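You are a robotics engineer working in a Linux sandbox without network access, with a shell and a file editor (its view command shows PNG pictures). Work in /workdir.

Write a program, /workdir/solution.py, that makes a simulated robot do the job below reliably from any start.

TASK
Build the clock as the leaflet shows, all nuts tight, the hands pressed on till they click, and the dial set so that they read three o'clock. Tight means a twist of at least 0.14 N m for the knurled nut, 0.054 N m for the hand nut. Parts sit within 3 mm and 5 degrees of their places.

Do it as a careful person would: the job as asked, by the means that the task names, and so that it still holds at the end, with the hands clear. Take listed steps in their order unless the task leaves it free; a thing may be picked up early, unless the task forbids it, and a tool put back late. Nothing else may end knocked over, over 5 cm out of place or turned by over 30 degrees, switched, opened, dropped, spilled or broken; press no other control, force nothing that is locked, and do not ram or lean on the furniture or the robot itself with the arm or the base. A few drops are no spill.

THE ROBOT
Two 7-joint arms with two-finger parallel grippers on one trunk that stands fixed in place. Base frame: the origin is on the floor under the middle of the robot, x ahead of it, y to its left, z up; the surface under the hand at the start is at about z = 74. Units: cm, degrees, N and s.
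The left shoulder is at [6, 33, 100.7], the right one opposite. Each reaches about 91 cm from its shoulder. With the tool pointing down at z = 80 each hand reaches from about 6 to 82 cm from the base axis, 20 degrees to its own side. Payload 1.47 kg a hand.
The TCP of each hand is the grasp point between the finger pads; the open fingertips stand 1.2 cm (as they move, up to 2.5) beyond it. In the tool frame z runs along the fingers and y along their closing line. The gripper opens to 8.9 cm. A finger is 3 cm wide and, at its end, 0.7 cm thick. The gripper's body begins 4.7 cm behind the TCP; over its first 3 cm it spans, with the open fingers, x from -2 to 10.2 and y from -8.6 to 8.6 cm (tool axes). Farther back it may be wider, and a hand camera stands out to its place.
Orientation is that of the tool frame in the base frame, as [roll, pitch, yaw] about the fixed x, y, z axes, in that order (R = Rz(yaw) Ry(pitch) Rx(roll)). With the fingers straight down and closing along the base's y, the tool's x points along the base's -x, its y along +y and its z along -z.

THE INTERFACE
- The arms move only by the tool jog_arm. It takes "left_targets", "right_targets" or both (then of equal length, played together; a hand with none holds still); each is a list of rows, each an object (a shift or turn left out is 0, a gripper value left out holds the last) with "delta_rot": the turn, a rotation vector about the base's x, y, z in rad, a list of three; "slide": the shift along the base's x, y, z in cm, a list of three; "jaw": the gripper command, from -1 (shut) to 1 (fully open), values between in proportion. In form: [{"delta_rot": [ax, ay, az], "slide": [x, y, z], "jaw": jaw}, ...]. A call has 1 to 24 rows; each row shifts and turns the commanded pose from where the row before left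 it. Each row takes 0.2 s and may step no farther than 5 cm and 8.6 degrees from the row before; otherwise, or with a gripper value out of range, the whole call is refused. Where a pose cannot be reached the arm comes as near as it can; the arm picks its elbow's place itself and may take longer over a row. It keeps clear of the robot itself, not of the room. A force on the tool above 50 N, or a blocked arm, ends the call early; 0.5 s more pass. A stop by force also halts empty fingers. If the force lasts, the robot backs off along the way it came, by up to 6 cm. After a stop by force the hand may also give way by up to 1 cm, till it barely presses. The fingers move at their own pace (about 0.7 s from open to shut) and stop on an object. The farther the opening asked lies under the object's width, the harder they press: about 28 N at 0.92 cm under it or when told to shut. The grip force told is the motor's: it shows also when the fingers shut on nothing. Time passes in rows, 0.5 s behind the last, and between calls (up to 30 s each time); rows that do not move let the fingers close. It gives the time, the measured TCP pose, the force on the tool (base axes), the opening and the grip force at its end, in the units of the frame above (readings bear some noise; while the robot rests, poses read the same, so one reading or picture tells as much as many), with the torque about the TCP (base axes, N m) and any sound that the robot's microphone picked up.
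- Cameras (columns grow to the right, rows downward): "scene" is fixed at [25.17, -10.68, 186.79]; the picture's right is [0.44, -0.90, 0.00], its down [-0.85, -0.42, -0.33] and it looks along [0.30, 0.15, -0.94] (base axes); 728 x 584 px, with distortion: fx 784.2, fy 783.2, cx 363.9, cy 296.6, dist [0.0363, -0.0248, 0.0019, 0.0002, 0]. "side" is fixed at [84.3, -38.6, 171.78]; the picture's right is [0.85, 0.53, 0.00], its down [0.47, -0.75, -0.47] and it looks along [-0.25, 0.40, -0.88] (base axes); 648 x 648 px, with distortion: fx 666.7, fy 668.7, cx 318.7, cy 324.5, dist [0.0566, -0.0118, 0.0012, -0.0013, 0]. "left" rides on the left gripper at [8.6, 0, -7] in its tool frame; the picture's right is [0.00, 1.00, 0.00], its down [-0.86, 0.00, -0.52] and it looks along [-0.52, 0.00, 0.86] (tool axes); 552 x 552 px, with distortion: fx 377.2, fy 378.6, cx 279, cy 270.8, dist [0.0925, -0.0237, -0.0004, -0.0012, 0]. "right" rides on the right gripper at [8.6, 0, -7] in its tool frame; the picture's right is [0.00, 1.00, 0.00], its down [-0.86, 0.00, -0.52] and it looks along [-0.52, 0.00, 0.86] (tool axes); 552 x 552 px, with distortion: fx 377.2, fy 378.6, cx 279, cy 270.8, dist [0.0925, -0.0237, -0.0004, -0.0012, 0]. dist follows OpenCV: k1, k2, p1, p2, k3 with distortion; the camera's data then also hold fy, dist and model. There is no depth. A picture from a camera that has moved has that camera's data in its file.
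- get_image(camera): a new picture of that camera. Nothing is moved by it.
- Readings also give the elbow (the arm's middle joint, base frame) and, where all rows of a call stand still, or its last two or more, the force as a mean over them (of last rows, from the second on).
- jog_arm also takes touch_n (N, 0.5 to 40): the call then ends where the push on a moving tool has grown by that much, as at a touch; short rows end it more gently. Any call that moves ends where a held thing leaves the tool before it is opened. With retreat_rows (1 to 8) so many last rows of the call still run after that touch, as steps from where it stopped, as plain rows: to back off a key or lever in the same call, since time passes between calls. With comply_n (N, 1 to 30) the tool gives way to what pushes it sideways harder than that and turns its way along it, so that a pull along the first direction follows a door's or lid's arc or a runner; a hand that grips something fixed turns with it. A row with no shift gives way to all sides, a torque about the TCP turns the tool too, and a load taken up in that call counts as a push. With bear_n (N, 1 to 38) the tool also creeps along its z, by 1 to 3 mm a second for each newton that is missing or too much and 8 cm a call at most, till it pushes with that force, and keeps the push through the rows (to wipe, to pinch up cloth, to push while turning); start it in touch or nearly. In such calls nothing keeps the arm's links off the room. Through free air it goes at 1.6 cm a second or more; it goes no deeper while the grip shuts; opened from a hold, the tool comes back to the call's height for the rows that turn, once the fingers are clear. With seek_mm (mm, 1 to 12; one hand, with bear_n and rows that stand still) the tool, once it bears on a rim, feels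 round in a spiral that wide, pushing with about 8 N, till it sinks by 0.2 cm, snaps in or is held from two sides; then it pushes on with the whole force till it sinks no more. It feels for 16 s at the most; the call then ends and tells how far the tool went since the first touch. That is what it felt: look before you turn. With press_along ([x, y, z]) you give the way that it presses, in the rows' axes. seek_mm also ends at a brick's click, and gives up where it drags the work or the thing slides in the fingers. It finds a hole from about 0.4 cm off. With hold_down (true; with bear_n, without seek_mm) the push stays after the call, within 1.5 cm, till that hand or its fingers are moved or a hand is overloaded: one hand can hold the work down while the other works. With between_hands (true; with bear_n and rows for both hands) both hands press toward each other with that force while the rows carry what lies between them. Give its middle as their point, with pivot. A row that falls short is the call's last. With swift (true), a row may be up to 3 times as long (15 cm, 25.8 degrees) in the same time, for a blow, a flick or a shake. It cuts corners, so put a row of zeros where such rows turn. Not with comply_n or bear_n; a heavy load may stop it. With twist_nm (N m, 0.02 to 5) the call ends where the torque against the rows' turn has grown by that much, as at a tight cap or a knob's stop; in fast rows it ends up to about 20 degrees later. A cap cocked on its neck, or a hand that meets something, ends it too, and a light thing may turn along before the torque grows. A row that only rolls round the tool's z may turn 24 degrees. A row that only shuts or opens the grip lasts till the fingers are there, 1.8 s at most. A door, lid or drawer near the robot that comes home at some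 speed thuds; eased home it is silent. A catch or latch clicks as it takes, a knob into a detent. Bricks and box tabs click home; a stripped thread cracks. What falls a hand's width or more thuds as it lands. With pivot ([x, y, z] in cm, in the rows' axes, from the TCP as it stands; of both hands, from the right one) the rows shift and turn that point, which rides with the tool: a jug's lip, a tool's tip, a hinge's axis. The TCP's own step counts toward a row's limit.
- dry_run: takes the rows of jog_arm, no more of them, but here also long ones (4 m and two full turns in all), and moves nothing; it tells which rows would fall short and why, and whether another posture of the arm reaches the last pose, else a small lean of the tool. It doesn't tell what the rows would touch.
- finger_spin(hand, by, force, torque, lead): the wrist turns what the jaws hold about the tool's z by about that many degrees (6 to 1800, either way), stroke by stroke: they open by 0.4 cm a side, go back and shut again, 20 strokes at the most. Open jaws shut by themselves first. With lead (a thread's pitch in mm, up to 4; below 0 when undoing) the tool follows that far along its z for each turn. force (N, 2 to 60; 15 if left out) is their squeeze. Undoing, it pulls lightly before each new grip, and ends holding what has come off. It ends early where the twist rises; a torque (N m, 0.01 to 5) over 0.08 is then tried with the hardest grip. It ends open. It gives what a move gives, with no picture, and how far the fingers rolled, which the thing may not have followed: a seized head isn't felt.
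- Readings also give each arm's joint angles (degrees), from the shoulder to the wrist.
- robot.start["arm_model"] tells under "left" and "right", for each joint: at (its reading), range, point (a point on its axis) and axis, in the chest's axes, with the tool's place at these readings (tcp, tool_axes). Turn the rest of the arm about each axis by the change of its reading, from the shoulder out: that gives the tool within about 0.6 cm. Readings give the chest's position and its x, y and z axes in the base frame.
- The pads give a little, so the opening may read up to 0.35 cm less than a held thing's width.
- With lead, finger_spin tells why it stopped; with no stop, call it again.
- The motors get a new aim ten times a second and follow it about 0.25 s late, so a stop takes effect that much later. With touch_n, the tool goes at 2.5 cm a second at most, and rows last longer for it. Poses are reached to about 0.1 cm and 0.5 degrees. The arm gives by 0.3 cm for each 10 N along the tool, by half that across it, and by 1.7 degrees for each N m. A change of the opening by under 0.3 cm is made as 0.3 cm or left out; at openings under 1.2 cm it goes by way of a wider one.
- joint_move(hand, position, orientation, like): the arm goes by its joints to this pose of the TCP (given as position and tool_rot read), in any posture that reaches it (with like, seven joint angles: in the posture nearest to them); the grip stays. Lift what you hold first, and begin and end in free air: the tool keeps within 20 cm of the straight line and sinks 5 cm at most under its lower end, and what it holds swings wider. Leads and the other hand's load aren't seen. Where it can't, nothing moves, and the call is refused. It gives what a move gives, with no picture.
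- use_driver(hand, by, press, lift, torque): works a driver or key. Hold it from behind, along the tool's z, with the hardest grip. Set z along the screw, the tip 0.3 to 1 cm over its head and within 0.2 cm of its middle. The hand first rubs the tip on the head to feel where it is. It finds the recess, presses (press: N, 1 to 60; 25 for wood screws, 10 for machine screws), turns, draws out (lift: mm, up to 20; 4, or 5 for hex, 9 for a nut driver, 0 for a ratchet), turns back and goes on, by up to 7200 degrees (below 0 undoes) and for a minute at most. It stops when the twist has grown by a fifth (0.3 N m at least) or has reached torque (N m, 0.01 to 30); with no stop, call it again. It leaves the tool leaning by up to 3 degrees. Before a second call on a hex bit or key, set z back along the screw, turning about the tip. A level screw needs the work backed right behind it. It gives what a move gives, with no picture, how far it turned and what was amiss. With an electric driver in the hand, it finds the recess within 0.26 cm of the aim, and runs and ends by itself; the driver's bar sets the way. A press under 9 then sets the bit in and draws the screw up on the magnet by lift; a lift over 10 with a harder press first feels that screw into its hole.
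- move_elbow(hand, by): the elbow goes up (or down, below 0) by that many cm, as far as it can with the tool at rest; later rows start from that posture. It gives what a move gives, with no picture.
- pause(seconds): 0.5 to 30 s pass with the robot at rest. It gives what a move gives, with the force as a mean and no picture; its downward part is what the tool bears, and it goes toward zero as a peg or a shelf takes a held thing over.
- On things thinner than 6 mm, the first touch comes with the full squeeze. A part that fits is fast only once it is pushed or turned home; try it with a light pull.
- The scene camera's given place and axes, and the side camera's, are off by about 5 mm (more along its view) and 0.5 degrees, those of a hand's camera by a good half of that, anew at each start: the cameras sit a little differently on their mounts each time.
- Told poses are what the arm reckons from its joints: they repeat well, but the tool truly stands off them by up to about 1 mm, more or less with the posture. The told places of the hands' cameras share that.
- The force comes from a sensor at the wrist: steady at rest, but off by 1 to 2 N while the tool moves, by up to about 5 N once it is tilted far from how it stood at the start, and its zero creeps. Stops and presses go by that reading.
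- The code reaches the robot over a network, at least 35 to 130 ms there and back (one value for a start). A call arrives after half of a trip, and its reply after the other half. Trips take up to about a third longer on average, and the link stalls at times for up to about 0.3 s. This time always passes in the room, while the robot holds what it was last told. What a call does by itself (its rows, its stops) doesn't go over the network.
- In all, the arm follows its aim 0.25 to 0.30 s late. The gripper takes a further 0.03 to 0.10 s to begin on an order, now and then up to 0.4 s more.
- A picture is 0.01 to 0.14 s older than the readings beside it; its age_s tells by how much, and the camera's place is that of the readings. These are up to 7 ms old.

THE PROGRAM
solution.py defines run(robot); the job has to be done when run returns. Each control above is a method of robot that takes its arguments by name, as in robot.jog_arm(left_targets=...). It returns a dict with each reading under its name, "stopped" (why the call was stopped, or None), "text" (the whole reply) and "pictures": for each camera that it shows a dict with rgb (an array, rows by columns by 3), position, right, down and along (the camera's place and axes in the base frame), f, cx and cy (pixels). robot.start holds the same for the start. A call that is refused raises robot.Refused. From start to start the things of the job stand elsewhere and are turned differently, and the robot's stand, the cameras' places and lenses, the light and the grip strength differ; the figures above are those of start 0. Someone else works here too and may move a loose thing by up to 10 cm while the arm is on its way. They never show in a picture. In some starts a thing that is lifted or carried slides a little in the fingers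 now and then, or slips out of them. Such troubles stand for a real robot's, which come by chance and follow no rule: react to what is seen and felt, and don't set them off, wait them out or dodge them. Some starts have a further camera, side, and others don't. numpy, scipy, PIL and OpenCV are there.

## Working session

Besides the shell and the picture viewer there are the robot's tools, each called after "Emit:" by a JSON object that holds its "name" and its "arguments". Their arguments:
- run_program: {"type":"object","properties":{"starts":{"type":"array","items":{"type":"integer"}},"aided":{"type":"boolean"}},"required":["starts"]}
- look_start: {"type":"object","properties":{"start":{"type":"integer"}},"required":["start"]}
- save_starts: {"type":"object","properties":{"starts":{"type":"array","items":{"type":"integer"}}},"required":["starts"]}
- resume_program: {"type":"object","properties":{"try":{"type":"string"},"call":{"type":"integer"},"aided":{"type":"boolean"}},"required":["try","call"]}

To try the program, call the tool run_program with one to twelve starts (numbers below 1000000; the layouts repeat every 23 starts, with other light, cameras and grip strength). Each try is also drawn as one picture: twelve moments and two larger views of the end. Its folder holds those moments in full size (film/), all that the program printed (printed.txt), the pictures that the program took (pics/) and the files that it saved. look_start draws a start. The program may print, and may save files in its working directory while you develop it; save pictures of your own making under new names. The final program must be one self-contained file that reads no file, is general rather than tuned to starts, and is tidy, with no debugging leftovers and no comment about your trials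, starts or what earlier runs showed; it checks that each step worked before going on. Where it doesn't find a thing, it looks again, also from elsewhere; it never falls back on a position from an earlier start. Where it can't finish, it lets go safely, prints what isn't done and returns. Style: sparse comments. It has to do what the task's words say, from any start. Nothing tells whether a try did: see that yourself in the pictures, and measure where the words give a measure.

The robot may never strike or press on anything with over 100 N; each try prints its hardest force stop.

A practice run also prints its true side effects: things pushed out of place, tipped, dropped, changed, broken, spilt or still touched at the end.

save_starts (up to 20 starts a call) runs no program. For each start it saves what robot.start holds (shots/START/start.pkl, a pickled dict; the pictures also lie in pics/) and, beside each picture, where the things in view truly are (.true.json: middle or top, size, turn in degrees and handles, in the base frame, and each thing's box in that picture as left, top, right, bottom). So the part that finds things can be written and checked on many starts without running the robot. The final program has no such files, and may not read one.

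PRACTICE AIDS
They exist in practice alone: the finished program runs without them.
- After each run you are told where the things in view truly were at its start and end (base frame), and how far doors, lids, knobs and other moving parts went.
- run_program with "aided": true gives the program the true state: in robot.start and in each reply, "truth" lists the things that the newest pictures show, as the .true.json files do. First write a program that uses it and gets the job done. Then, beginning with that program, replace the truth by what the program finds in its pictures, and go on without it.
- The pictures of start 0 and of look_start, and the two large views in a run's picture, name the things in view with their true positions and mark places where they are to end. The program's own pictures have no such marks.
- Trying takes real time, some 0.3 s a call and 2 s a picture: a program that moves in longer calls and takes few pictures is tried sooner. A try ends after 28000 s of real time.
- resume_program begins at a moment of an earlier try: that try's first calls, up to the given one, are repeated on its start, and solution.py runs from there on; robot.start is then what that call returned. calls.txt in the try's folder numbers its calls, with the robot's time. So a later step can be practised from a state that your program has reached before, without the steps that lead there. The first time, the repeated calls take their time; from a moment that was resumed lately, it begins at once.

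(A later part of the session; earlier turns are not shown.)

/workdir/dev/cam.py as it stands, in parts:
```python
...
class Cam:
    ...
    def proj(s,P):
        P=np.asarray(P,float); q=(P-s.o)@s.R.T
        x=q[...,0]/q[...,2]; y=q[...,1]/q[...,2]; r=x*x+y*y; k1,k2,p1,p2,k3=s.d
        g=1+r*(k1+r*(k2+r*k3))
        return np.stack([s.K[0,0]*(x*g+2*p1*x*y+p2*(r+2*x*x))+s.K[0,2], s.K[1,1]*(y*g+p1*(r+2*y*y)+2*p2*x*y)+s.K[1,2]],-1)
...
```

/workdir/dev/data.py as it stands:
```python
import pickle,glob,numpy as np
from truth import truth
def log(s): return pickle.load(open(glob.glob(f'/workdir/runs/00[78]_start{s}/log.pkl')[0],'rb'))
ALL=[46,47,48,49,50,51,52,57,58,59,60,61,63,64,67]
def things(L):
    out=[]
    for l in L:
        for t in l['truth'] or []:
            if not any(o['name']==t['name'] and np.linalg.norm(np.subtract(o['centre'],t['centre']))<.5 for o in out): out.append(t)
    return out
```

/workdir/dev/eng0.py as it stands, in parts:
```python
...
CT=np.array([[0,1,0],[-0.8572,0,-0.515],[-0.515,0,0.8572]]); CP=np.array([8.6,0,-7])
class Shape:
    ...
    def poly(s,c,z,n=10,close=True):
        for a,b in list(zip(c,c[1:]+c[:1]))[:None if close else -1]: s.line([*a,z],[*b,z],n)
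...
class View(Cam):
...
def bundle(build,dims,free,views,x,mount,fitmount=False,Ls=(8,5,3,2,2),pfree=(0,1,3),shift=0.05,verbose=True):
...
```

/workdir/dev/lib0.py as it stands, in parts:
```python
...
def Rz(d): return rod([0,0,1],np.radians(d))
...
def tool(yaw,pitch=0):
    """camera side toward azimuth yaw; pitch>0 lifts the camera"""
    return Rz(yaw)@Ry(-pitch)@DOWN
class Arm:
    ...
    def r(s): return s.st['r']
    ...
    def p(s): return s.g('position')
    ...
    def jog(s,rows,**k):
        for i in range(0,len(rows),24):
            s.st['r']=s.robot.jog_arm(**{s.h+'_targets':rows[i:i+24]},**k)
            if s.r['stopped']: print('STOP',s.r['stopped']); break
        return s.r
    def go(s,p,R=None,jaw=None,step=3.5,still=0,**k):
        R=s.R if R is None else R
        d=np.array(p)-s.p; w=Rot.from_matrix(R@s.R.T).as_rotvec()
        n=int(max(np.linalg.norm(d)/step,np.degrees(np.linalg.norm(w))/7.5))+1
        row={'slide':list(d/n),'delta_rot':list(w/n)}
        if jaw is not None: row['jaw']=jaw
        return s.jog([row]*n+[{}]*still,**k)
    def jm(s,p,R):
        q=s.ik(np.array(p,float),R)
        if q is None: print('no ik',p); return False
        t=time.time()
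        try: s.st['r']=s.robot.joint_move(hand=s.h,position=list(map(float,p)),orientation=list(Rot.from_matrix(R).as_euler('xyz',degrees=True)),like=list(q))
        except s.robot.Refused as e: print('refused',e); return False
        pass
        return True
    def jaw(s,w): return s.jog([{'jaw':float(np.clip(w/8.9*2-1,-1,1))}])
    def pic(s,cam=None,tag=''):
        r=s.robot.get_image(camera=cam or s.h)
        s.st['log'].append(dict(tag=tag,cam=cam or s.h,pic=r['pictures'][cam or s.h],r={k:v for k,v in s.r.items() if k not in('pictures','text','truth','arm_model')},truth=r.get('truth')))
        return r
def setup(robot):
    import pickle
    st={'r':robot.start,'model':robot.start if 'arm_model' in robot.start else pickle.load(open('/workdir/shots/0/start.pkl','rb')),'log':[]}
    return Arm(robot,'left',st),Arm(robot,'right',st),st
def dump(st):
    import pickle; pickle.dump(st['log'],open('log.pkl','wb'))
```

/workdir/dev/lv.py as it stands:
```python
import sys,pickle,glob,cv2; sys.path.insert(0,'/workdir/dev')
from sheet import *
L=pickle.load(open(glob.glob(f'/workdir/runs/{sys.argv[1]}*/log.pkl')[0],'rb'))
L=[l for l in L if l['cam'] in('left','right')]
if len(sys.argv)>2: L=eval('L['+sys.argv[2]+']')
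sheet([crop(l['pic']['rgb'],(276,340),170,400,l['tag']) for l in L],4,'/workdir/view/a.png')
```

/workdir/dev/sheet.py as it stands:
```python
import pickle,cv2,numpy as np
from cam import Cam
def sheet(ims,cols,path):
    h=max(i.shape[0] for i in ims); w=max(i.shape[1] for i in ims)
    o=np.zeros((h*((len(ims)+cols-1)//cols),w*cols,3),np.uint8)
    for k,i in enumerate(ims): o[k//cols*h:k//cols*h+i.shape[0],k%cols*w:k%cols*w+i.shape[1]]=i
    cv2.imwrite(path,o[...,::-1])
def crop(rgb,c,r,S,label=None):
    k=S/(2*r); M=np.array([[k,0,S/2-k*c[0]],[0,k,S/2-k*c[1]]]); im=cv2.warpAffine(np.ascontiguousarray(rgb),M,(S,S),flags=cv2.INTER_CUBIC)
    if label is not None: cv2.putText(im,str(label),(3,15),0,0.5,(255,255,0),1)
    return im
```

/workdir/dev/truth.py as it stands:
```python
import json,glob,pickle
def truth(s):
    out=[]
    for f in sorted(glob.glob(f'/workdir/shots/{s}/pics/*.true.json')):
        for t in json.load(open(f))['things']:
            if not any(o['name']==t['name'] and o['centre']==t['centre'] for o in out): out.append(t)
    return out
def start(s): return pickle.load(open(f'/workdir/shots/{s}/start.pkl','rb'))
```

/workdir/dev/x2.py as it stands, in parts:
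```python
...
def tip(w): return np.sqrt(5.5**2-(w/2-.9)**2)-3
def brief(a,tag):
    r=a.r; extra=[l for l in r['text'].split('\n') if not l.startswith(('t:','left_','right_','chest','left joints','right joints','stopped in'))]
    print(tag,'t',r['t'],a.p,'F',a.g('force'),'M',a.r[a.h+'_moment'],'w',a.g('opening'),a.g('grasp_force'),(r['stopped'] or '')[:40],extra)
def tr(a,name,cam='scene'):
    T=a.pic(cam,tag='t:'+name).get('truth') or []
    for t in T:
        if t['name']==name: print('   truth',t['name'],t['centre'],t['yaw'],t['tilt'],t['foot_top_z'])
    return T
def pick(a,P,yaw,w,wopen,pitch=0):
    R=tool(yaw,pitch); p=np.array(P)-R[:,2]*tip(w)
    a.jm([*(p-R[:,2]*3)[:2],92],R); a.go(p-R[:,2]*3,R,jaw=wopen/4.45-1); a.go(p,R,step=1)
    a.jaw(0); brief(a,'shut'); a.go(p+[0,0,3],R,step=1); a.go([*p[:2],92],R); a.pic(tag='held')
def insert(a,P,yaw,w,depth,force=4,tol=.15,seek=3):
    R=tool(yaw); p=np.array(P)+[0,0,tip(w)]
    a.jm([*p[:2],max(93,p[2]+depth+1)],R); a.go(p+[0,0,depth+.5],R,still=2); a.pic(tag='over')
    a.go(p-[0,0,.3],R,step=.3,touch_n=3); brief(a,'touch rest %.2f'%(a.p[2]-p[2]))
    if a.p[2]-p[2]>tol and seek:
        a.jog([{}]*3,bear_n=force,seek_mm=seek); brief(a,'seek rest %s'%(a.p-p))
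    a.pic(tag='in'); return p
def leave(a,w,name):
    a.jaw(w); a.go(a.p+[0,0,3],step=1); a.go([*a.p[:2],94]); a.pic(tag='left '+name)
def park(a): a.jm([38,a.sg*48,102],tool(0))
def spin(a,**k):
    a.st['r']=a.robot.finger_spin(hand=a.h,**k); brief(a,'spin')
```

```bash
cd /workdir; head -32 runs/011*/printed.txt | cut -c1-260; python dev/lv.py 011
```

```text
shut t 267.1 [34.02 24.94 76.76] F [0.1 0.3 0.2] M [-0.03, 0.01, 0.0] w 1.41 27.9  []
STOP stopped in row 6 (left hand): the force on the tool changed by as much as was asked; the commanded pose now lies on the row's line, as far along as the tool got
touch rest 2.77 t 275.3 [54.63  1.08 88.02] F [-0.1 -0.1 -0.1] M [0.02, -0.01, 0.0] w 1.41 27.8 stopped in row 6 (left hand): the force  []
seek rest [-0.09 -0.06  0.13] t 299.1 [54.51  1.04 85.38] F [ 5.5 -1.9  1.6] M [-0.02, 0.03, -0.02] w 1.41 27.6  ['the left tool went since the first touch: [-0.11, -0.05, -0.02]']
bear 6 t 300.8 [54.51  1.05 85.35] F [2.6 0.6 5.8] M [0.07, 0.09, 0.0] w 1.41 27.8  []
bear 12 t 302.4 [54.55  1.1  85.24] F [1.1 1.4 9.8] M [0.06, 0.07, -0.02] w 1.41 27.7  ['heard: snap']
bear 20 t 304.0 [54.51  1.04 85.12] F [-3.3  3.8 18.7] M [0.11, 0.15, 0.01] w 1.41 28.1  []
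bear 28 t 305.6 [54.53  0.86 83.95] F [-4.1  2.6 19.4] M [0.11, 0.13, -0.01] w 1.37 28.1  []
STOP stopped in row 3 (left hand): the force on the tool passed its limit at 54 N (the readings are from after the stop); the commanded pose is now the measured one
bear 36 t 306.8 [54.56  0.82 83.72] F [1.5 0.  1.1] M [0.08, 0.22, 0.01] w 1.37 28.1 stopped in row 3 (left hand): the force  ['stops so far: 1, the hardest at 54 N']
   truth hour hand [54.5, -0.4, 83.0] -94.0 0 [82.5, 83.5]
   truth hour hand [54.5, -0.4, 83.0] -94.0 0 [82.5, 83.5]
no ik [np.float64(77.32524125096029), np.float64(29.40094417580181), 92]
shut t 317.4 [77.44 29.32 76.8 ] F [-1.1  0.6  2.6] M [-0.15, -0.33, 0.01] w 1.41 27.7  ['stops so far: 1, the hardest at 54 N']
STOP stopped in row 5 (left hand): the force on the tool changed by as much as was asked; the commanded pose now lies on the row's line, as far along as the tool got
touch rest 1.90 t 327.5 [54.57  1.11 88.15] F [-0.1  0.   0.1] M [0.01, -0.02, 0.0] w 1.41 28.0 stopped in row 5 (left hand): the force  ['stops so far: 1, the hardest at 54 N']
STOP stopped in row 3 (left hand): it sank and bears again, or is held from two sides; the commanded pose is now the measured one
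seek rest [-0.11  0.03  0.22] t 331.5 [54.49  1.13 86.47] F [0.  0.3 0.9] M [-0.01, 0.01, 0.01] w 1.41 27.8 stopped in row 3 (left hand): it sank an ['the left tool went since the first touch: [-0.07, 0.07, -1.66]', 'stops so far: 1, the hardest at 54 N']
bear 6 t 333.2 [54.49  1.08 86.46] F [-2.1  1.4  5.5] M [0.05, 0.02, 0.0] w 1.41 28.0  ['stops so far: 1, the hardest at 54 N']
bear 12 t 334.8 [54.49  1.08 86.45] F [-5.2  3.7 11.9] M [0.07, 0.09, 0.01] w 1.41 27.8  ['stops so far: 1, the hardest at 54 N']
bear 20 t 336.4 [54.59  1.09 86.21] F [-6.3  3.9 17.5] M [0.14, 0.17, 0.01] w 1.41 27.7  ['stops so far: 1, the hardest at 54 N']
bear 28 t 338.0 [54.7   1.08 85.9 ] F [-10.7   7.7  27.7] M [0.24, 0.26, 0.01] w 1.41 27.4  ['stops so far: 1, the hardest at 54 N']
bear 36 t 339.6 [54.71  1.1  85.84] F [-13.2  10.5  35.6] M [0.34, 0.36, 0.03] w 1.41 27.8  ['stops so far: 1, the hardest at 54 N']
   truth minute hand [57.0, 0.9, 84.1] -94.0 0 [83.6, 84.6]
   truth minute hand [57.0, 1.0, 84.2] -93.0 0 [83.7, 84.7]
shut t 356.4 [ 43.99 -14.93  76.74] F [-0.5  0.6  0.9] M [-0.1, -0.08, -0.01] w 1.66 28.6  ['stops so far: 1, the hardest at 54 N']
STOP stopped in row 5 (right hand): the force on the tool changed by as much as was asked; the commanded pose now lies on the row's line, as far along as the tool got
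touch rest 0.79 t 364.5 [54.59  1.11 88.04] F [-0.2  0.4  0.6] M [-0.06, 0.03, -0.01] w 1.66 27.6 stopped in row 5 (right hand): the force ['stops so far: 1, the hardest at 54 N']
STOP stopped in row 3 (right hand): it sank and bears again, or is held from two sides; the commanded pose is now the measured one
seek rest [-0.09 -0.01  0.55] t 370.4 [54.51  1.09 87.8 ] F [-0.3  1.5  1.5] M [-0.1, -0.1, -0.02] w 1.63 28.4 stopped in row 3 (right hand): it sank a ['the right tool went since the first touch: [-0.08, -0.01, -0.28]', 'stops so far: 1, the hardest at 54 N']
spin t 432.0 [54.54  1.18 87.58] F [-0.1  0.3  1.2] M [-0.04, -0.03, -0.02] w 2.55 0.0  ['stops so far: 1, the hardest at 54 N', 'fingers rolled: 1070.0', 'strokes: 7']
   truth hand nut [54.6, 1.1, 85.4] -1.0 0 [84.8, 85.9]
```

View /workdir/view/a.png

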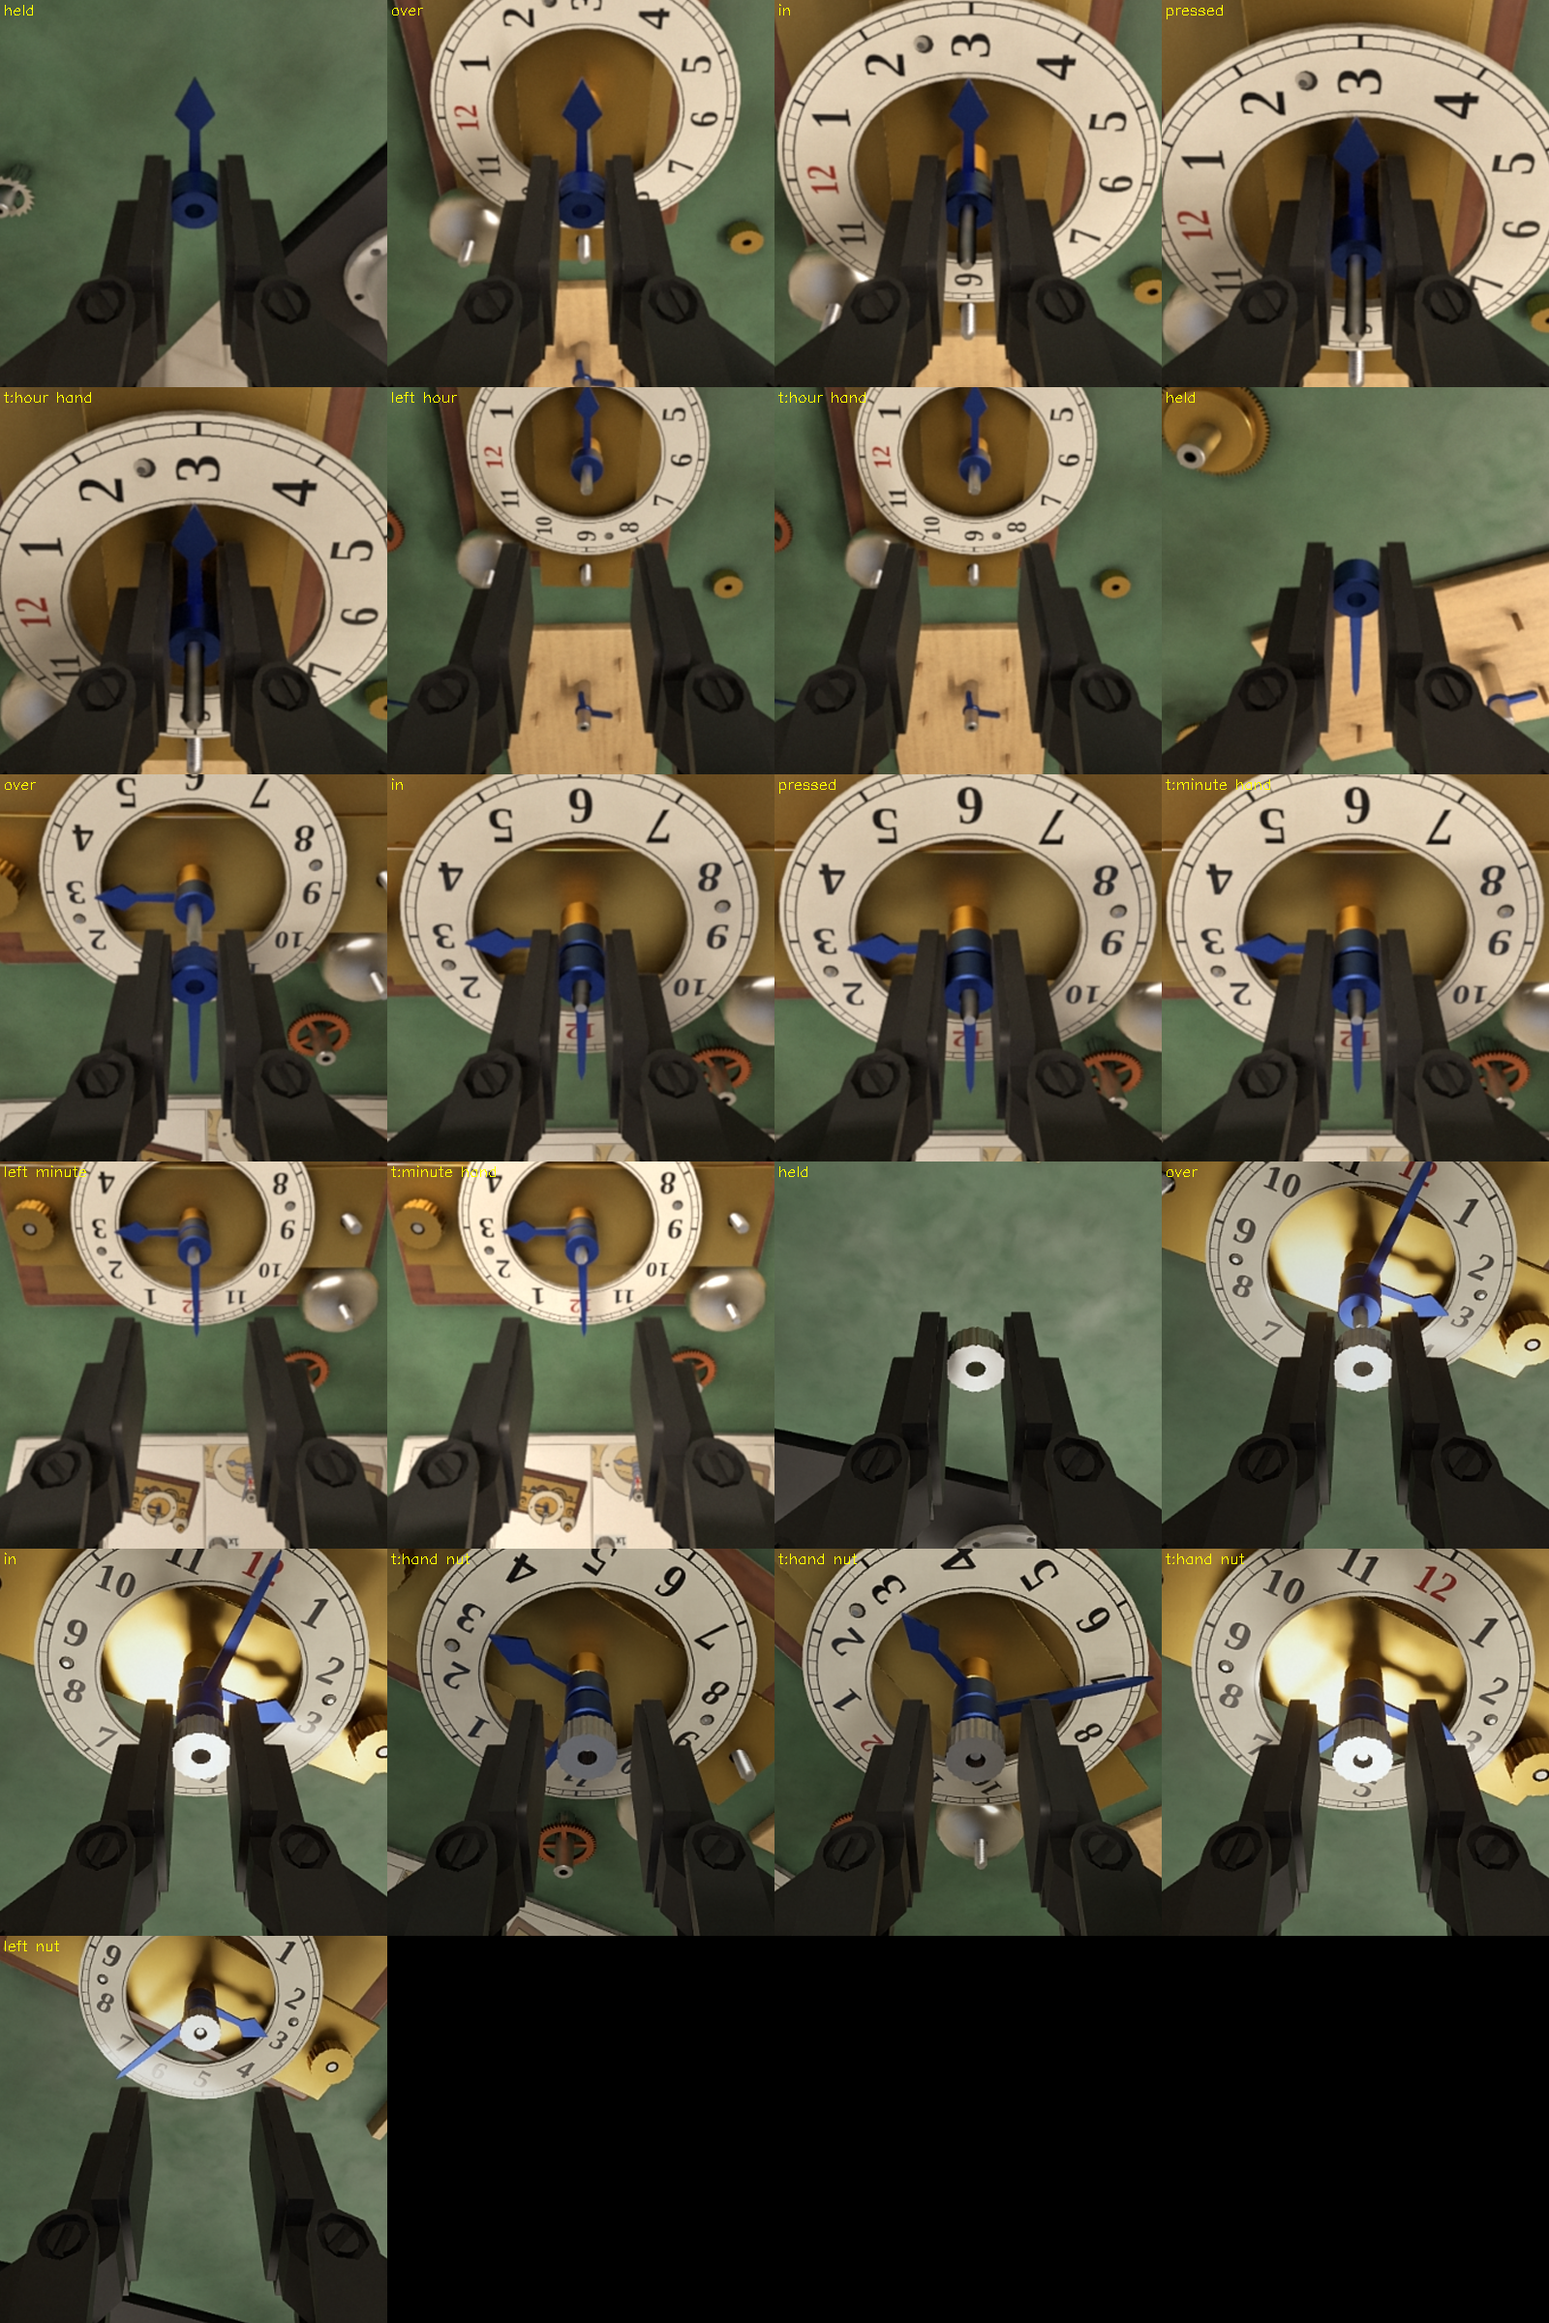

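```bash
cd /workdir
cat > solution.py <<'E'
import sys; sys.path.insert(0,'/workdir/dev')
from x2 import *
def run(robot):
    L,R,st=setup(robot)
    def PL(x,y,z): return np.array([56.1,1.0,74])+Rz(-94)@[x,y,z]
    def ins(a,P,yaw,w,depth):
        Rt=tool(yaw); p=np.array(P)+[0,0,tip(w)]
        a.jm([*p[:2],max(93,p[2]+depth+1)],Rt); a.go(p+[0,0,depth+.3],Rt,still=2)
        for i in range(3):
            a.jog([{}]*8,bear_n=4,comply_n=2); brief(a,'bear %s %s'%(a.p-p,np.degrees(Rot.from_matrix(a.R@Rt.T).as_rotvec())))
            if a.p[2]-p[2]<.3: break
    def press(a,name,top):
        a.jaw(2.2); a.go([*a.p[:2],top+2.5+.35],step=1); a.jaw(.75); brief(a,'narrow')
        for f in (8,16,24,32,38):
            a.jog([{}]*5,bear_n=f); brief(a,'bear %d'%f)
            if 'snap' in a.r['text']: print({k:v for k,v in a.r.items() if k not in('text','pictures','truth') and not k.startswith(('left','right','chest'))}); break
        a.pic(tag='pressed'); a.go(a.p+[0,0,3],step=1); tr(a,name,a.h); a.go([*a.p[:2],94])
    def twist(a,n,d):
        a.jaw(0); a.jog([{}]*2); o=[a.r[a.h+'_moment'][2]]
        for i in range(n):
            a.jog([{'delta_rot':[0,0,-np.radians(d)]}]); o.append(a.r[a.h+'_moment'][2])
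            if 'heard' in a.r['text']: o.append([l for l in a.r['text'].split('\n') if 'heard' in l])
        print('twist',o); a.jaw(3.5)
    try:
        pick(L,np.array([34.8,23.7,74.25])-Rz(-57)@[1.53,0,0],-57,1.46,3.5)
        ins(L,PL(0,-1.5,8.5+.25),-94,1.46,3.0); press(L,'hour hand',83.7)
        pick(L,np.array([75.1,30.3,74.25])-Rz(68)@[0,2.4,0],68+90-180,1.46,3.5)
        ins(L,PL(0,-1.5,9.5+.25),-94+90-180,1.46,2.0); press(L,'minute hand',84.7); park(L)
        pick(R,[44.1,-14.9,74.25],20,1.7,3.5)
        insert(R,PL(0,-1.5,10.5+.25),20,1.7,1.3)
        for i in range(4):
            spin(R,by=1800,lead=.8,torque=0.079); tr(R,'hand nut','right');
            if 'stopped:' in R.r['text']: break
        tr(R,'minute hand','right'); twist(R,16,4); tr(R,'hand nut','right'); tr(R,'minute hand','right')
        leave(R,3,'nut')
        R.jm([53.95,-6.65,92],tool(0)); R.go([53.95,-6.65,83.85],jaw=-.2); twist(R,20,4); tr(R,'knurled nut','right'); tr(R,'clock plinth')
    finally: dump(st)
E
```

```text
(no output)
```

Emit:
{"name": "resume_program", "arguments": {"try": "010_start58", "call": 78, "aided": true}}

```text
start 58: the program ran to its end; ended at 536 s after 114 calls; force stops 0; side effects: none; picture: runs/012_start58/film.png
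truly, at the start (base frame, cm): clock plinth middle [56.1, 1.0, 79.7], turned -94.0 degrees; spring barrel middle [80.2, 36.4, 76.1], turned -81.0 degrees; centre wheel middle [57.8, 50.1, 76.1], turned -179.0 degrees; copper wheel middle [70.1, 8.3, 76.1], turned 31.0 degrees; escape wheel middle [38.4, 41.4, 76.1], turned 136.0 degrees; clock anchor middle [56.4, 27.2, 77.1], turned -52.0 degrees; front plate middle [63.5, -43.5, 74.8], turned -15.0 degrees; chapter ring middle [64.4, -22.7, 75.5], turned -124.0 degrees; clock bell middle [58.3, 35.0, 75.9], turned -7.0 degrees; knurled nut middle [44.5, 16.2, 74.6], turned 128.0 degrees; knurled nut middle [71.7, -6.0, 74.6], turned -142.0 degrees; hour hand middle [34.8, 23.7, 74.5], turned -57.0 degrees; minute hand middle [75.1, 30.3, 74.5], turned 68.0 degrees; hand nut middle [44.1, -14.9, 74.5], turned -14.0 degrees; knurled nut middle [70.7, -34.8, 74.6], turned 14.0 degrees; plate rest middle [50.1, -23.5, 74.7], turned -90.0 degrees
truly, at the end (base frame, cm): clock plinth middle [56.1, 1.0, 79.7], turned -94.0 degrees; spring barrel middle [80.2, 36.4, 76.1], turned -81.0 degrees; centre wheel middle [57.8, 50.1, 76.1], turned -179.0 degrees; copper wheel middle [70.1, 8.3, 76.1], turned 31.0 degrees; escape wheel middle [38.4, 41.4, 76.1], turned 136.0 degrees; clock anchor middle [56.4, 27.2, 77.1], turned -52.0 degrees; front plate middle [54.7, 1.1, 81.6], turned 85.0 degrees; chapter ring middle [54.6, 1.2, 82.1], turned -94.0 degrees; clock bell middle [61.3, 9.5, 79.5], turned -36.0 degrees; knurled nut middle [44.5, 16.2, 74.6], turned 128.0 degrees; knurled nut middle [54.0, -6.7, 81.8], turned 178.0 degrees; hour hand middle [54.5, -0.5, 83.0], turned -93.0 degrees; minute hand middle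 [57.0, 0.9, 84.0], turned -94.0 degrees; hand nut middle [54.6, 1.1, 85.1], turned -13.0 degrees; knurled nut middle [70.7, -34.8, 74.6], turned 14.0 degrees; plate rest middle [50.1, -23.5, 74.7], turned -90.0 degrees
  0.1] M [0.0, 0.0, 0.0] w 0.63 0.5  []
bear 8 t 312.9 [54.58  1.12 87.14] F [-3.5  2.5  8.6] M [0.07, 0.13, 0.0] w 0.63 0.1  []
bear 16 t 314.5 [54.62  1.07 87.13] F [-5.9  3.5 15.7] M [0.13, 0.18, 0.0] w 0.67 1.0  []
bear 24 t 316.1 [54.58  1.07 87.  ] F [-10.4   6.6  24.6] M [0.29, 0.31, 0.01] w 0.7 2.1  ['heard: snap']
{'stopped': None, 't': 316.1, 'heard': 'snap'}
   truth minute hand [57.0, 0.9, 84.0] -94.0 0 [83.5, 84.5]
shut t 327.6 [ 44.17 -14.92  76.72] F [-0.7  0.3  0.4] M [-0.06, -0.1, 0.0] w 1.63 27.9  []
STOP stopped in row 7 (right hand): the force on the tool changed by as much as was asked; the commanded pose now lies on the row's line, as far along as the tool got
touch rest 0.52 t 335.8 [54.59  1.14 87.77] F [-0.4  0.6  1.1] M [-0.06, -0.12, 0.01] w 1.63 27.6 stopped in row 7 (right hand): the force []
STOP stopped in row 3 (right hand): it sank and bears again, or is held from two sides; the commanded pose is now the measured one
seek rest [-0.05  0.02  0.52] t 343.5 [54.55  1.12 87.77] F [-0.2  1.6  0.9] M [-0.07, -0.09, 0.0] w 1.63 27.7 stopped in row 3 (right hand): it sank a ['the right tool went since the first touch: [-0.04, -0.02, -0.01]']
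spin t 405.4 [54.55  1.18 87.58] F [-0.3  0.7  0.7] M [-0.1, -0.05, -0.02] w 2.55 0.0  ['fingers rolled: 1070.0', 'strokes: 7']
   truth hand nut [54.6, 1.1, 85.4] 0.0 0 [84.8, 85.9]
spin t 472.5 [54.49  1.12 87.34] F [-0.8  0.3  1.1] M [-0.03, -0.11, -0.02] w 2.55 0.0  ['fingers rolled: 1060.0', 'strokes: 7']
   truth hand nut [54.6, 1.1, 85.1] 20.0 0 [84.6, 85.7]
spin t 492.8 [54.51  1.13 87.34] F [-0.4  0.5  0.8] M [-0.07, -0.04, 0.0] w 2.55 0.1 the twist at the wrist rose to the torqu ['fingers rolled: 11.0', 'strokes: 2', 'stopped: the twist at the wrist rose to the torque asked for']
   truth hand nut [54.6, 1.1, 85.1] -6.0 0 [84.6, 85.7]
   truth minute hand [57.0, 0.9, 84.0] -94.0 0 [83.5, 84.5]
twist [-0.01, 0.07, 0.12, 0.18, 0.21, 0.16, 0.12, 0.11, 0.08, 0.08, 0.15, 0.21, 0.18, 0.15, 0.11, 0.07, 0.06]
   truth hand nut [54.6, 1.1, 85.1] -13.0 0 [84.6, 85.7]
   truth minute hand [57.0, 0.9, 84.0] -94.0 0 [83.5, 84.5]
twist [0.03, 0.14, 0.09, 0.1, 0.02, 0.11, 0.2, 0.21, 0.35, 0.51, 0.65, 0.76, 0.76, 1.37, 1.52, 0.43, 0.35, 0.23, 0.22, 0.18, 0.15]
   truth knurled nut [44.5, 16.2, 74.6] 128.0 0 [74.0, 75.2]
   truth knurled nut [54.0, -6.7, 81.8] 178.0 0 [81.2, 82.4]
   truth knurled nut [70.7, -34.8, 74.6] 14.0 0 [74.0, 75.2]
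   truth clock plinth [56.1, 1.0, 79.7] -94.0 0 [74.0, 85.5]
```

```bash
cd /workdir; head -14 runs/012*/printed.txt | cut -c1-220
```

```text
shut t 267.0 [33.95 24.93 76.8 ] F [-0.1 -0.2  0.3] M [0.01, -0.02, 0.0] w 1.41 27.9  []
bear [-0.01 -0.    1.81] [ 0.19 -0.21  0.3 ] t 276.2 [54.59  1.1  87.06] F [0.  0.2 0.3] M [-0.02, 0.0, 0.0] w 1.41 27.9  []
bear [-0.04  0.03  0.42] [ 0.19 -0.21  0.3 ] t 278.4 [54.56  1.13 85.67] F [ 0.2 -0.2  0.1] M [0.01, 0.01, 0.0] w 1.41 28.2  []
bear [0.02 0.01 0.19] [-0.01 -0.2   0.3 ] t 280.8 [54.62  1.11 85.44] F [ 0.2 -0.3  3.4] M [-0.02, 0.11, 0.01] w 1.41 28.1  []
narrow t 283.8 [54.59  1.16 86.57] F [ 0.1 -0.1  0.1] M [0.01, 0.02, 0.0] w 0.63 0.0  []
bear 8 t 285.4 [54.63  1.09 86.1 ] F [-0.9  1.   7.7] M [0.03, 0.09, 0.0] w 0.67 0.5  []
bear 16 t 287.0 [54.62  1.08 86.02] F [-6.1  3.7 16. ] M [0.11, 0.27, 0.0] w 0.67 1.8  ['heard: snap']
{'stopped': None, 't': 287.0, 'heard': 'snap'}
   truth hour hand [54.5, -0.5, 83.0] -93.0 0 [82.5, 83.5]
no ik [np.float64(77.32524125096029), np.float64(29.40094417580181), 92]
shut t 295.2 [77.4  29.39 76.74] F [-2.9  0.5  2.1] M [-0.14, -0.36, -0.07] w 1.41 28.0  []
bear [-0.03  0.03  0.88] [0.11 0.09 0.2 ] t 305.3 [54.57  1.13 87.13] F [ 0.2 -0.2  0.1] M [0.03, 0.02, 0.0] w 1.41 27.7  []
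bear [-0.04 -0.03  0.16] [-0.01 -0.1  -0.3 ] t 307.8 [54.56  1.07 86.41] F [-0.9  0.7  3.9] M [0.04, 0.08, -0.01] w 1.41 27.8  []
narrow t 311.2 [54.52  1.19 87.39] F [ 0.1 -0.2  0.1] M [0.0, 0.0, 0.0] w 0.63 0.5  []
```

```bash
cd /workdir
cat > /tmp/a.py <<'E'
import sys; sys.path.insert(0,'/workdir/dev')
from data import *; from sheet import *
L=log(58)
a=L[1]['pic']['rgb']; b=[l for l in L if l['tag']=='cal2'][0]
print(b['r']['left_opening'],L[1]['r']['right_opening'], {k:v for k,v in b['pic'].items() if k!='rgb'})
g=lambda x:(255*(x/255.)**.6).astype(np.uint8)
ims=[cv2.resize(g(a[300:,:276]),None,fx=3,fy=3,interpolation=cv2.INTER_CUBIC),cv2.resize(g(b['pic']['rgb'][300:,138:414]),None,fx=3,fy=3,interpolation=cv2.INTER_CUBIC)]
sheet(ims,2,'/workdir/view/a.png')
E
python /tmp/a.py
```

```text
1.96 8.88 {'position': array([48.01, 11.78, 97.98]), 'right': array([ 0.7934,  0.6086, -0.0064]), 'down': array([ 0.5242, -0.6781,  0.5151]), 'along': array([ 0.3092, -0.4121, -0.8571]), 'f': 377.2, 'cx': 279.0, 'cy': 270.8, 'fy': 378.6, 'dist': array([ 0.0925, -0.0237, -0.0004, -0.0012,  0.    ]), 'model': 'radial', 'age_s': 0.031}
```

View /workdir/view/a.png

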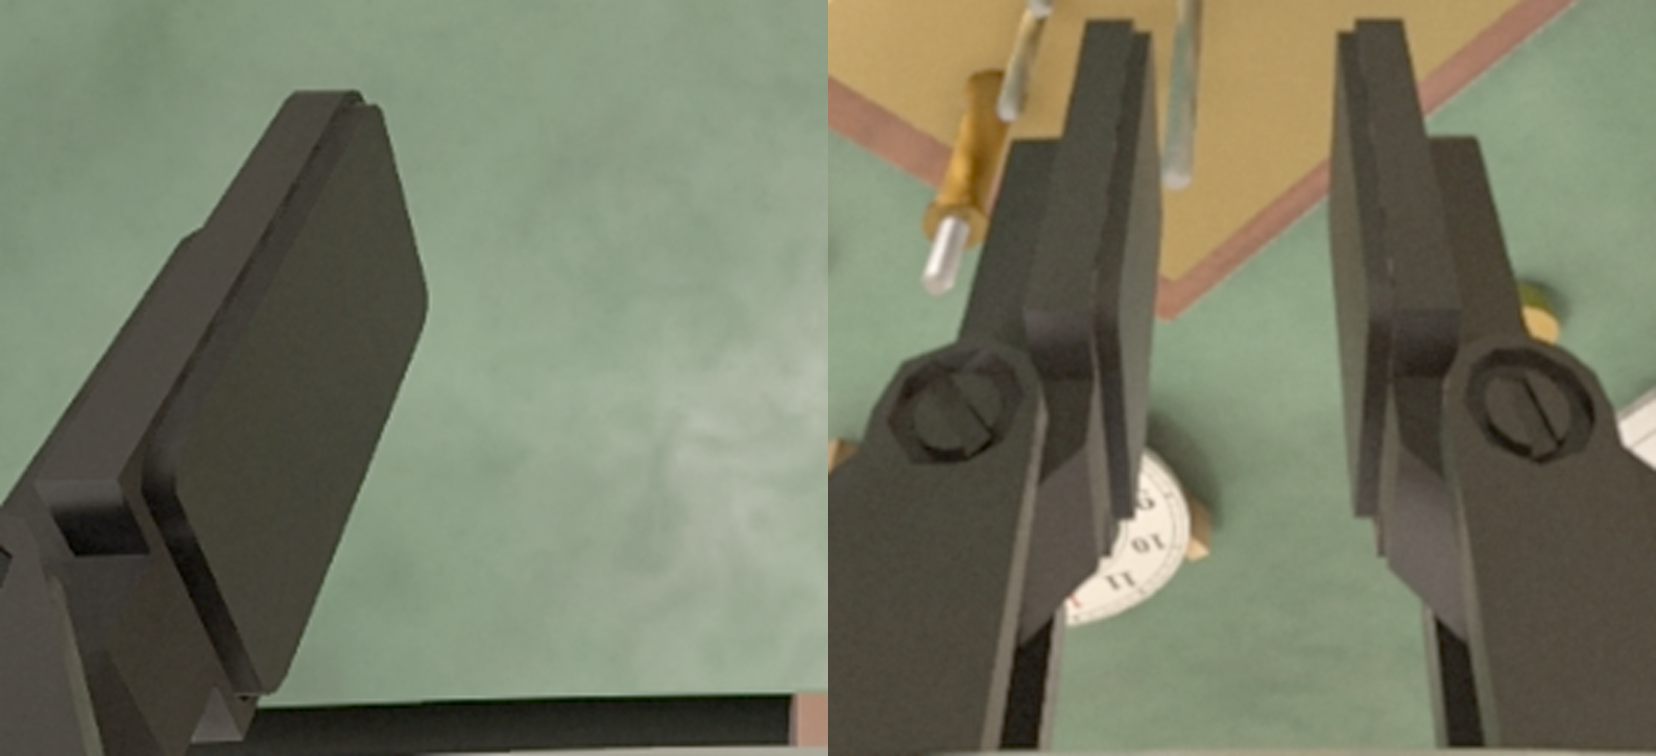

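```bash
cd /workdir/dev; cat > c1.py <<'E'
from eng0 import *
from data import *
import sys
def plate(d):
    S=Shape(); S.poly([(-d['hx'],-d['hy']),(d['hx'],-d['hy']),(d['hx'],d['hy']),(-d['hx'],d['hy'])],d['z'],25); return S
out={}
for s in ALL[int(sys.argv[1])::2]:
    L=log(s); t=[t for t in things(L) if t['name']=='clock plinth'][0]
    for h in('left','right'):
        l=[l for l in L if l['cam']==h and l['tag']=='cal'][0]; R=Rot.from_euler('xyz',l['r'][h+'_tool_rot'],degrees=True).as_matrix(); c=Cam(l['pic'])
        nom=((c.o-l['r'][h+'_position'])@R, np.degrees(Rot.from_matrix(c.R@R@CT.T).as_rotvec()))
        V=[View(l['pic']) for l in L if l['cam']==h and l['tag'] in('cal','survey')]
        V=[v for v in V if (np.abs(v.proj([*t['centre'][:2],76])-276)<300).all()]
        d,x,m,sh=bundle(plate,dict(hx=10.03,hy=6.1,z=2.45),[],V,[*t['centre'][:2],74,t['yaw']],np.zeros(6),True,Ls=(12,8,5),verbose=False,shift=.02)
        d,x,m,sh=bundle(plate,d,['z','hx','hy'],V,x,m,True,Ls=(3,2,2),verbose=False,shift=.02)
        print(s,h[0],len(V),nom[0].round(1),nom[1].round(1),'d',np.array(list(d.values())).round(2),'dx',(x-[*t['centre'][:2],74,t['yaw']])[[0,1,3]].round(2),'m',m[:3].round(2),np.degrees(m[3:]).round(2),'sh',sh.std(0).round(2),flush=True)
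        out[s,h]=(x,m,d)
pickle.dump(out,open(f'cal{sys.argv[1]}.pkl','wb'))
E
export OMP_NUM_THREADS=1 OPENBLAS_NUM_THREADS=1; python c1.py 0 > /tmp/o0 & python c1.py 1 > /tmp/o1; wait; cat /tmp/o0 /tmp/o1 | sed 's/  */ /g'
```

```text
46 l 8 [ 8.6 -0.1 -7. ] [ 0.1 -0. -0.1] d [9.95 6.06 2.43] dx [ 0.02 -0.05 0.22] m [0.09 0.07 0.62] [-0.17 0.06 -0.31] sh [0.01 0.01 0.04]
46 r 6 [ 8.5 0.1 -7. ] [ 0.1 -0. -0.1] d [9.97 6.07 2.52] dx [-0.07 0.11 0.21] m [ 0.19 0.08 -0.71] [-0.01 0.08 0.07] sh [0.02 0.02 0.02]
48 l 6 [ 8.7 0. -6.9] [ 0.1 -0. 0. ] d [9.97 6.08 2.44] dx [-0.01 0.08 -0.12] m [-0.07 0.01 0.75] [-0.18 0.16 0.26] sh [0.01 0.01 0.03]
48 r 6 [ 8.8 -0. -6.9] [ 0.2 0.1 -0. ] d [9.97 6.07 2.49] dx [ 0.04 -0.09 -0.04] m [0.07 0.49 0.12] [ 0.07 0.08 -0. ] sh [0.01 0.01 0.03]
50 l 6 [ 8.5 -0.1 -7. ] [ 0.1 -0.1 0. ] d [9.97 6.07 2.41] dx [ 0.1 -0.01 -0.11] m [-0.18 0.37 0.64] [-0.08 -0.07 0.26] sh [0.01 0.01 0.02]
50 r 6 [ 8.7 0.1 -6.9] [ 0. -0.1 -0.1] d [9.98 6.07 2.39] dx [-0.13 0.01 -0.02] m [ 0.03 0.09 -0.47] [-0.01 -0. 0.12] sh [0.02 0.03 0.03]
52 l 8 [ 8.6 0. -7.1] [ 0.1 -0.1 0. ] d [9.95 6.06 2.32] dx [-0.08 0.14 0.52] m [0.15 0.18 0.36] [-0.18 -0.22 0.06] sh [0.01 0.03 0.02]
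52 r 6 [ 8.7 0. -6.9] [ 0.1 -0.1 0. ] d [9.98 6.08 2.3 ] dx [-0.05 -0.05 0.57] m [-0.4 -0.13 -0.16] [ 0.11 0.07 -0.12] sh [0.01 0.03 0.04]
58 l 6 [ 8.6 0.1 -7. ] [ 0.1 -0. -0.1] d [9.96 6.06 2.46] dx [ 0. 0.12 -0.4 ] m [ 0.1 0.15 -0.39] [0.08 0.06 0.21] sh [0.01 0.01 0.03]
58 r 6 [ 8.7 -0. -6.9] [ 0.1 -0. -0.1] d [9.96 6.07 2.32] dx [-0.08 -0.05 -0.09] m [-0.13 0.28 -0.16] [ 0.16 0.08 -0.05] sh [0.02 0.02 0.01]
60 l 6 [ 8.6 -0. -7. ] [ 0.2 -0. -0. ] d [9.96 6.06 2.44] dx [ 0. -0.09 -0.04] m [0.28 0.11 0.45] [-0.25 -0.32 0.01] sh [0.01 0.02 0.06]
60 r 6 [ 8.7 0.1 -6.9] [0.2 0.1 0.1] d [9.98 6.06 2.44] dx [-0.14 0.06 0.19] m [ 0.01 -0.11 0.36] [-0.13 0.41 -0.24] sh [0.01 0.03 0.03]
63 l 6 [ 8.5 0. -7. ] [0.2 0. 0. ] d [9.95 6.07 2.5 ] dx [ 0.11 -0.01 -0.51] m [0.01 0.32 0.64] [-0.05 0.06 0.1 ] sh [0.01 0.01 0.02]
63 r 8 [ 8.7 0.1 -6.8] [ 0.2 -0. 0.1] d [9.97 6.07 2.55] dx [-0.04 0.1 -0.36] m [-0.29 -0.08 -0.98] [-0.03 0.15 -0.16] sh [0.01 0.02 0.05]
67 l 6 [ 8.7 0.1 -7. ] [ 0. 0. -0.1] d [9.93 6.04 2.15] dx [ 0.02 0.05 -0.34] m [ 0.34 -0.09 0.31] [-0.08 -0.13 0.29] sh [0.03 0.03 0.03]
67 r 8 [ 8.8 -0. -6.9] [ 0.1 0. -0. ] d [9.95 6.06 2.25] dx [-0. -0.2 0.14] m [-0.05 0. -0.2 ] [ 0.1 -0.01 0.09] sh [0.02 0.03 0.03]
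47 l 7 [ 8.6 0. -7. ] [ 0.1 -0.1 0. ] d [9.98 6.08 2.54] dx [ 0.07 -0. -0.11] m [-0.12 -0.25 -0.57] [-0.03 -0.07 -0.08] sh [0.02 0.02 0.04]
47 r 6 [ 8.7 0. -7. ] [ 0.2 -0.1 0.1] d [9.96 6.07 2.41] dx [-0.12 -0.04 0.19] m [-0.09 0.19 -0.37] [-0.03 0.39 -0.15] sh [0. 0.02 0.02]
49 l 6 [ 8.6 -0.1 -7.1] [ 0.1 0.1 -0. ] d [9.95 6.06 2.24] dx [-0.09 -0.16 0.18] m [-0.03 -0.22 -0.22] [ 0.08 -0.25 -0.22] sh [0.02 0.01 0.03]
49 r 6 [ 8.5 0.1 -6.9] [-0. 0.1 -0.1] d [10.01 6.09 2.53] dx [-0. -0.07 0.03] m [-0.09 0.23 -0.24] [-0.05 -0.03 0.05] sh [0.03 0.02 0.05]
51 l 8 [ 8.5 -0. -6.8] [0.1 0. 0. ] d [9.96 6.07 2.48] dx [ 0.03 -0.07 -0.07] m [-0.29 -0.02 -1.07] [ 0.04 -0.06 0.09] sh [0.01 0.01 0.02]
51 r 6 [ 8.7 0.1 -7. ] [0.1 0. 0. ] d [9.99 6.08 2.54] dx [-0.04 -0.07 -0.01] m [ 0.09 -0.08 0.04] [-0.01 0.01 -0.02] sh [0.01 0.01 0.03]
57 l 6 [ 8.7 -0.1 -7.1] [ 0.1 -0.1 0. ] d [9.97 6.06 2.49] dx [-0.1 -0.15 0.15] m [-0.08 -0.21 0. ] [0.03 0.03 0.15] sh [0.02 0.01 0.03]
57 r 8 [ 8.5 0.1 -7. ] [ 0.2 -0.1 -0.1] d [10. 6.09 2.57] dx [0.08 0.1 0.07] m [-0.48 0.18 -0.34] [ 0.23 -0.02 -0.07] sh [0.02 0.02 0.03]
59 l 6 [ 8.6 0.1 -7.1] [ 0.1 0. -0.1] d [9.98 6.07 2.4 ] dx [0.13 0.08 0.46] m [-0.2 0.12 -0.05] [-0.15 0.36 -0.14] sh [0.01 0.01 0.03]
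59 r 8 [ 8.8 0. -6.9] [ 0.1 0.1 -0.1] d [9.99 6.08 2.51] dx [-0.05 -0.16 0.35] m [-0.01 0.18 -0.14] [0.03 0.22 0.4 ] sh [0.02 0.02 0.02]
61 l 5 [ 8.7 -0. -7. ] [0.1 0. 0.1] d [9.98 6.06 2.34] dx [0.03 0.06 0.35] m [ 0.26 0.01 -0.07] [-0.2 -0.14 -0.12] sh [0.01 0.01 0.03]
61 r 8 [ 8.5 -0.1 -6.9] [ 0.1 -0.1 0. ] d [9.97 6.07 2.46] dx [0.1 0.18 0.47] m [-0.02 -0.33 -0.88] [ 0.04 -0.12 0.11] sh [0.02 0.02 0.01]
64 l 5 [ 8.7 -0. -7. ] [ 0.2 -0.1 -0. ] d [9.91 6.05 2.69] dx [-0.13 -0.02 0.46] m [-0.07 0.01 -0.3 ] [-0.04 0.46 -0.11] sh [0.01 0.02 0.04]
64 r 6 [ 8.5 -0. -7. ] [0.2 0. 0. ] d [9.97 6.07 2.43] dx [0.05 0.1 0.5 ] m [-0.17 0.12 -0.02] [ 0.11 0.19 -0.42] sh [0.01 0.01 0.05]
```

```bash
cd /workdir/dev; cat > /tmp/a.py <<'E'
import sys; sys.path.insert(0,'/workdir/dev')
from eng0 import *
from data import *
from truth import start
np.set_printoptions(precision=2)
def nom(pic,r,h):
    R=Rot.from_euler('xyz',r[h+'_tool_rot'],degrees=True).as_matrix(); c=Cam(pic)
    return np.r_[(c.o-r[h+'_position'])@R, np.degrees(Rot.from_matrix(c.R@R@CT.T).as_rotvec())]
for s in (0,1,2,3):
    r=start(s); print(s,[nom(r['pictures'][h],r,h) for h in('left','right')])
for l in log(48)[:22]:
    if l['cam']=='left': print(l['tag'],nom(l['pic'],l['r'],l['cam']),l['pic']['age_s'])
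E
python /tmp/a.py
```

```text
0 [array([ 8.59, -0.06, -7.05,  0.06,  0.05,  0.05]), array([ 8.76,  0.07, -6.98,  0.1 ,  0.04,  0.  ])]
1 [array([ 8.67,  0.03, -7.05,  0.14,  0.06,  0.02]), array([ 8.53, -0.02, -6.95,  0.17,  0.06,  0.07])]
2 [array([ 8.6 ,  0.06, -7.02,  0.17, -0.05, -0.13]), array([ 8.63, -0.12, -6.96,  0.14, -0.03, -0.13])]
3 [array([ 8.58,  0.05, -7.01,  0.15, -0.02, -0.08]), array([ 8.62, -0.14, -6.97,  0.11, -0.02, -0.04])]
survey [ 8.66 -0.05 -7.03  0.16  0.05  0.  ] 0.044
survey [ 8.63 -0.04 -7.04  0.06 -0.01  0.02] 0.036
survey [ 8.64 -0.09 -7.04  0.07  0.03  0.12] 0.029
survey [ 8.65 -0.12 -7.08  0.07 -0.01  0.09] 0.021
survey [ 8.63 -0.04 -6.98  0.16 -0.03  0.  ] 0.026
survey [ 8.63 -0.03 -6.99  0.14  0.02 -0.04] 0.041
cal [ 8.65  0.05 -6.94  0.11 -0.    0.01] 0.049
cal [ 8.54  0.01 -6.99  0.11 -0.02  0.  ] 0.051
cal [ 8.63 -0.07 -7.01  0.11  0.01 -0.03] 0.042
cal [ 8.66  0.03 -7.    0.1  -0.02 -0.06] 0.046
cal2 [ 8.67  0.05 -7.02  0.2  -0.07  0.01] 0.035
clock bell [ 8.63 -0.06 -7.01  0.13  0.05 -0.03] 0.048
clock bell [ 8.69 -0.03 -7.01  0.18  0.01 -0.03] 0.048
hour hand [ 8.6  -0.03 -7.03  0.12  0.   -0.02] 0.022
hour hand [ 8.64 -0.02 -7.03  0.11 -0.05 -0.06] 0.037
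```

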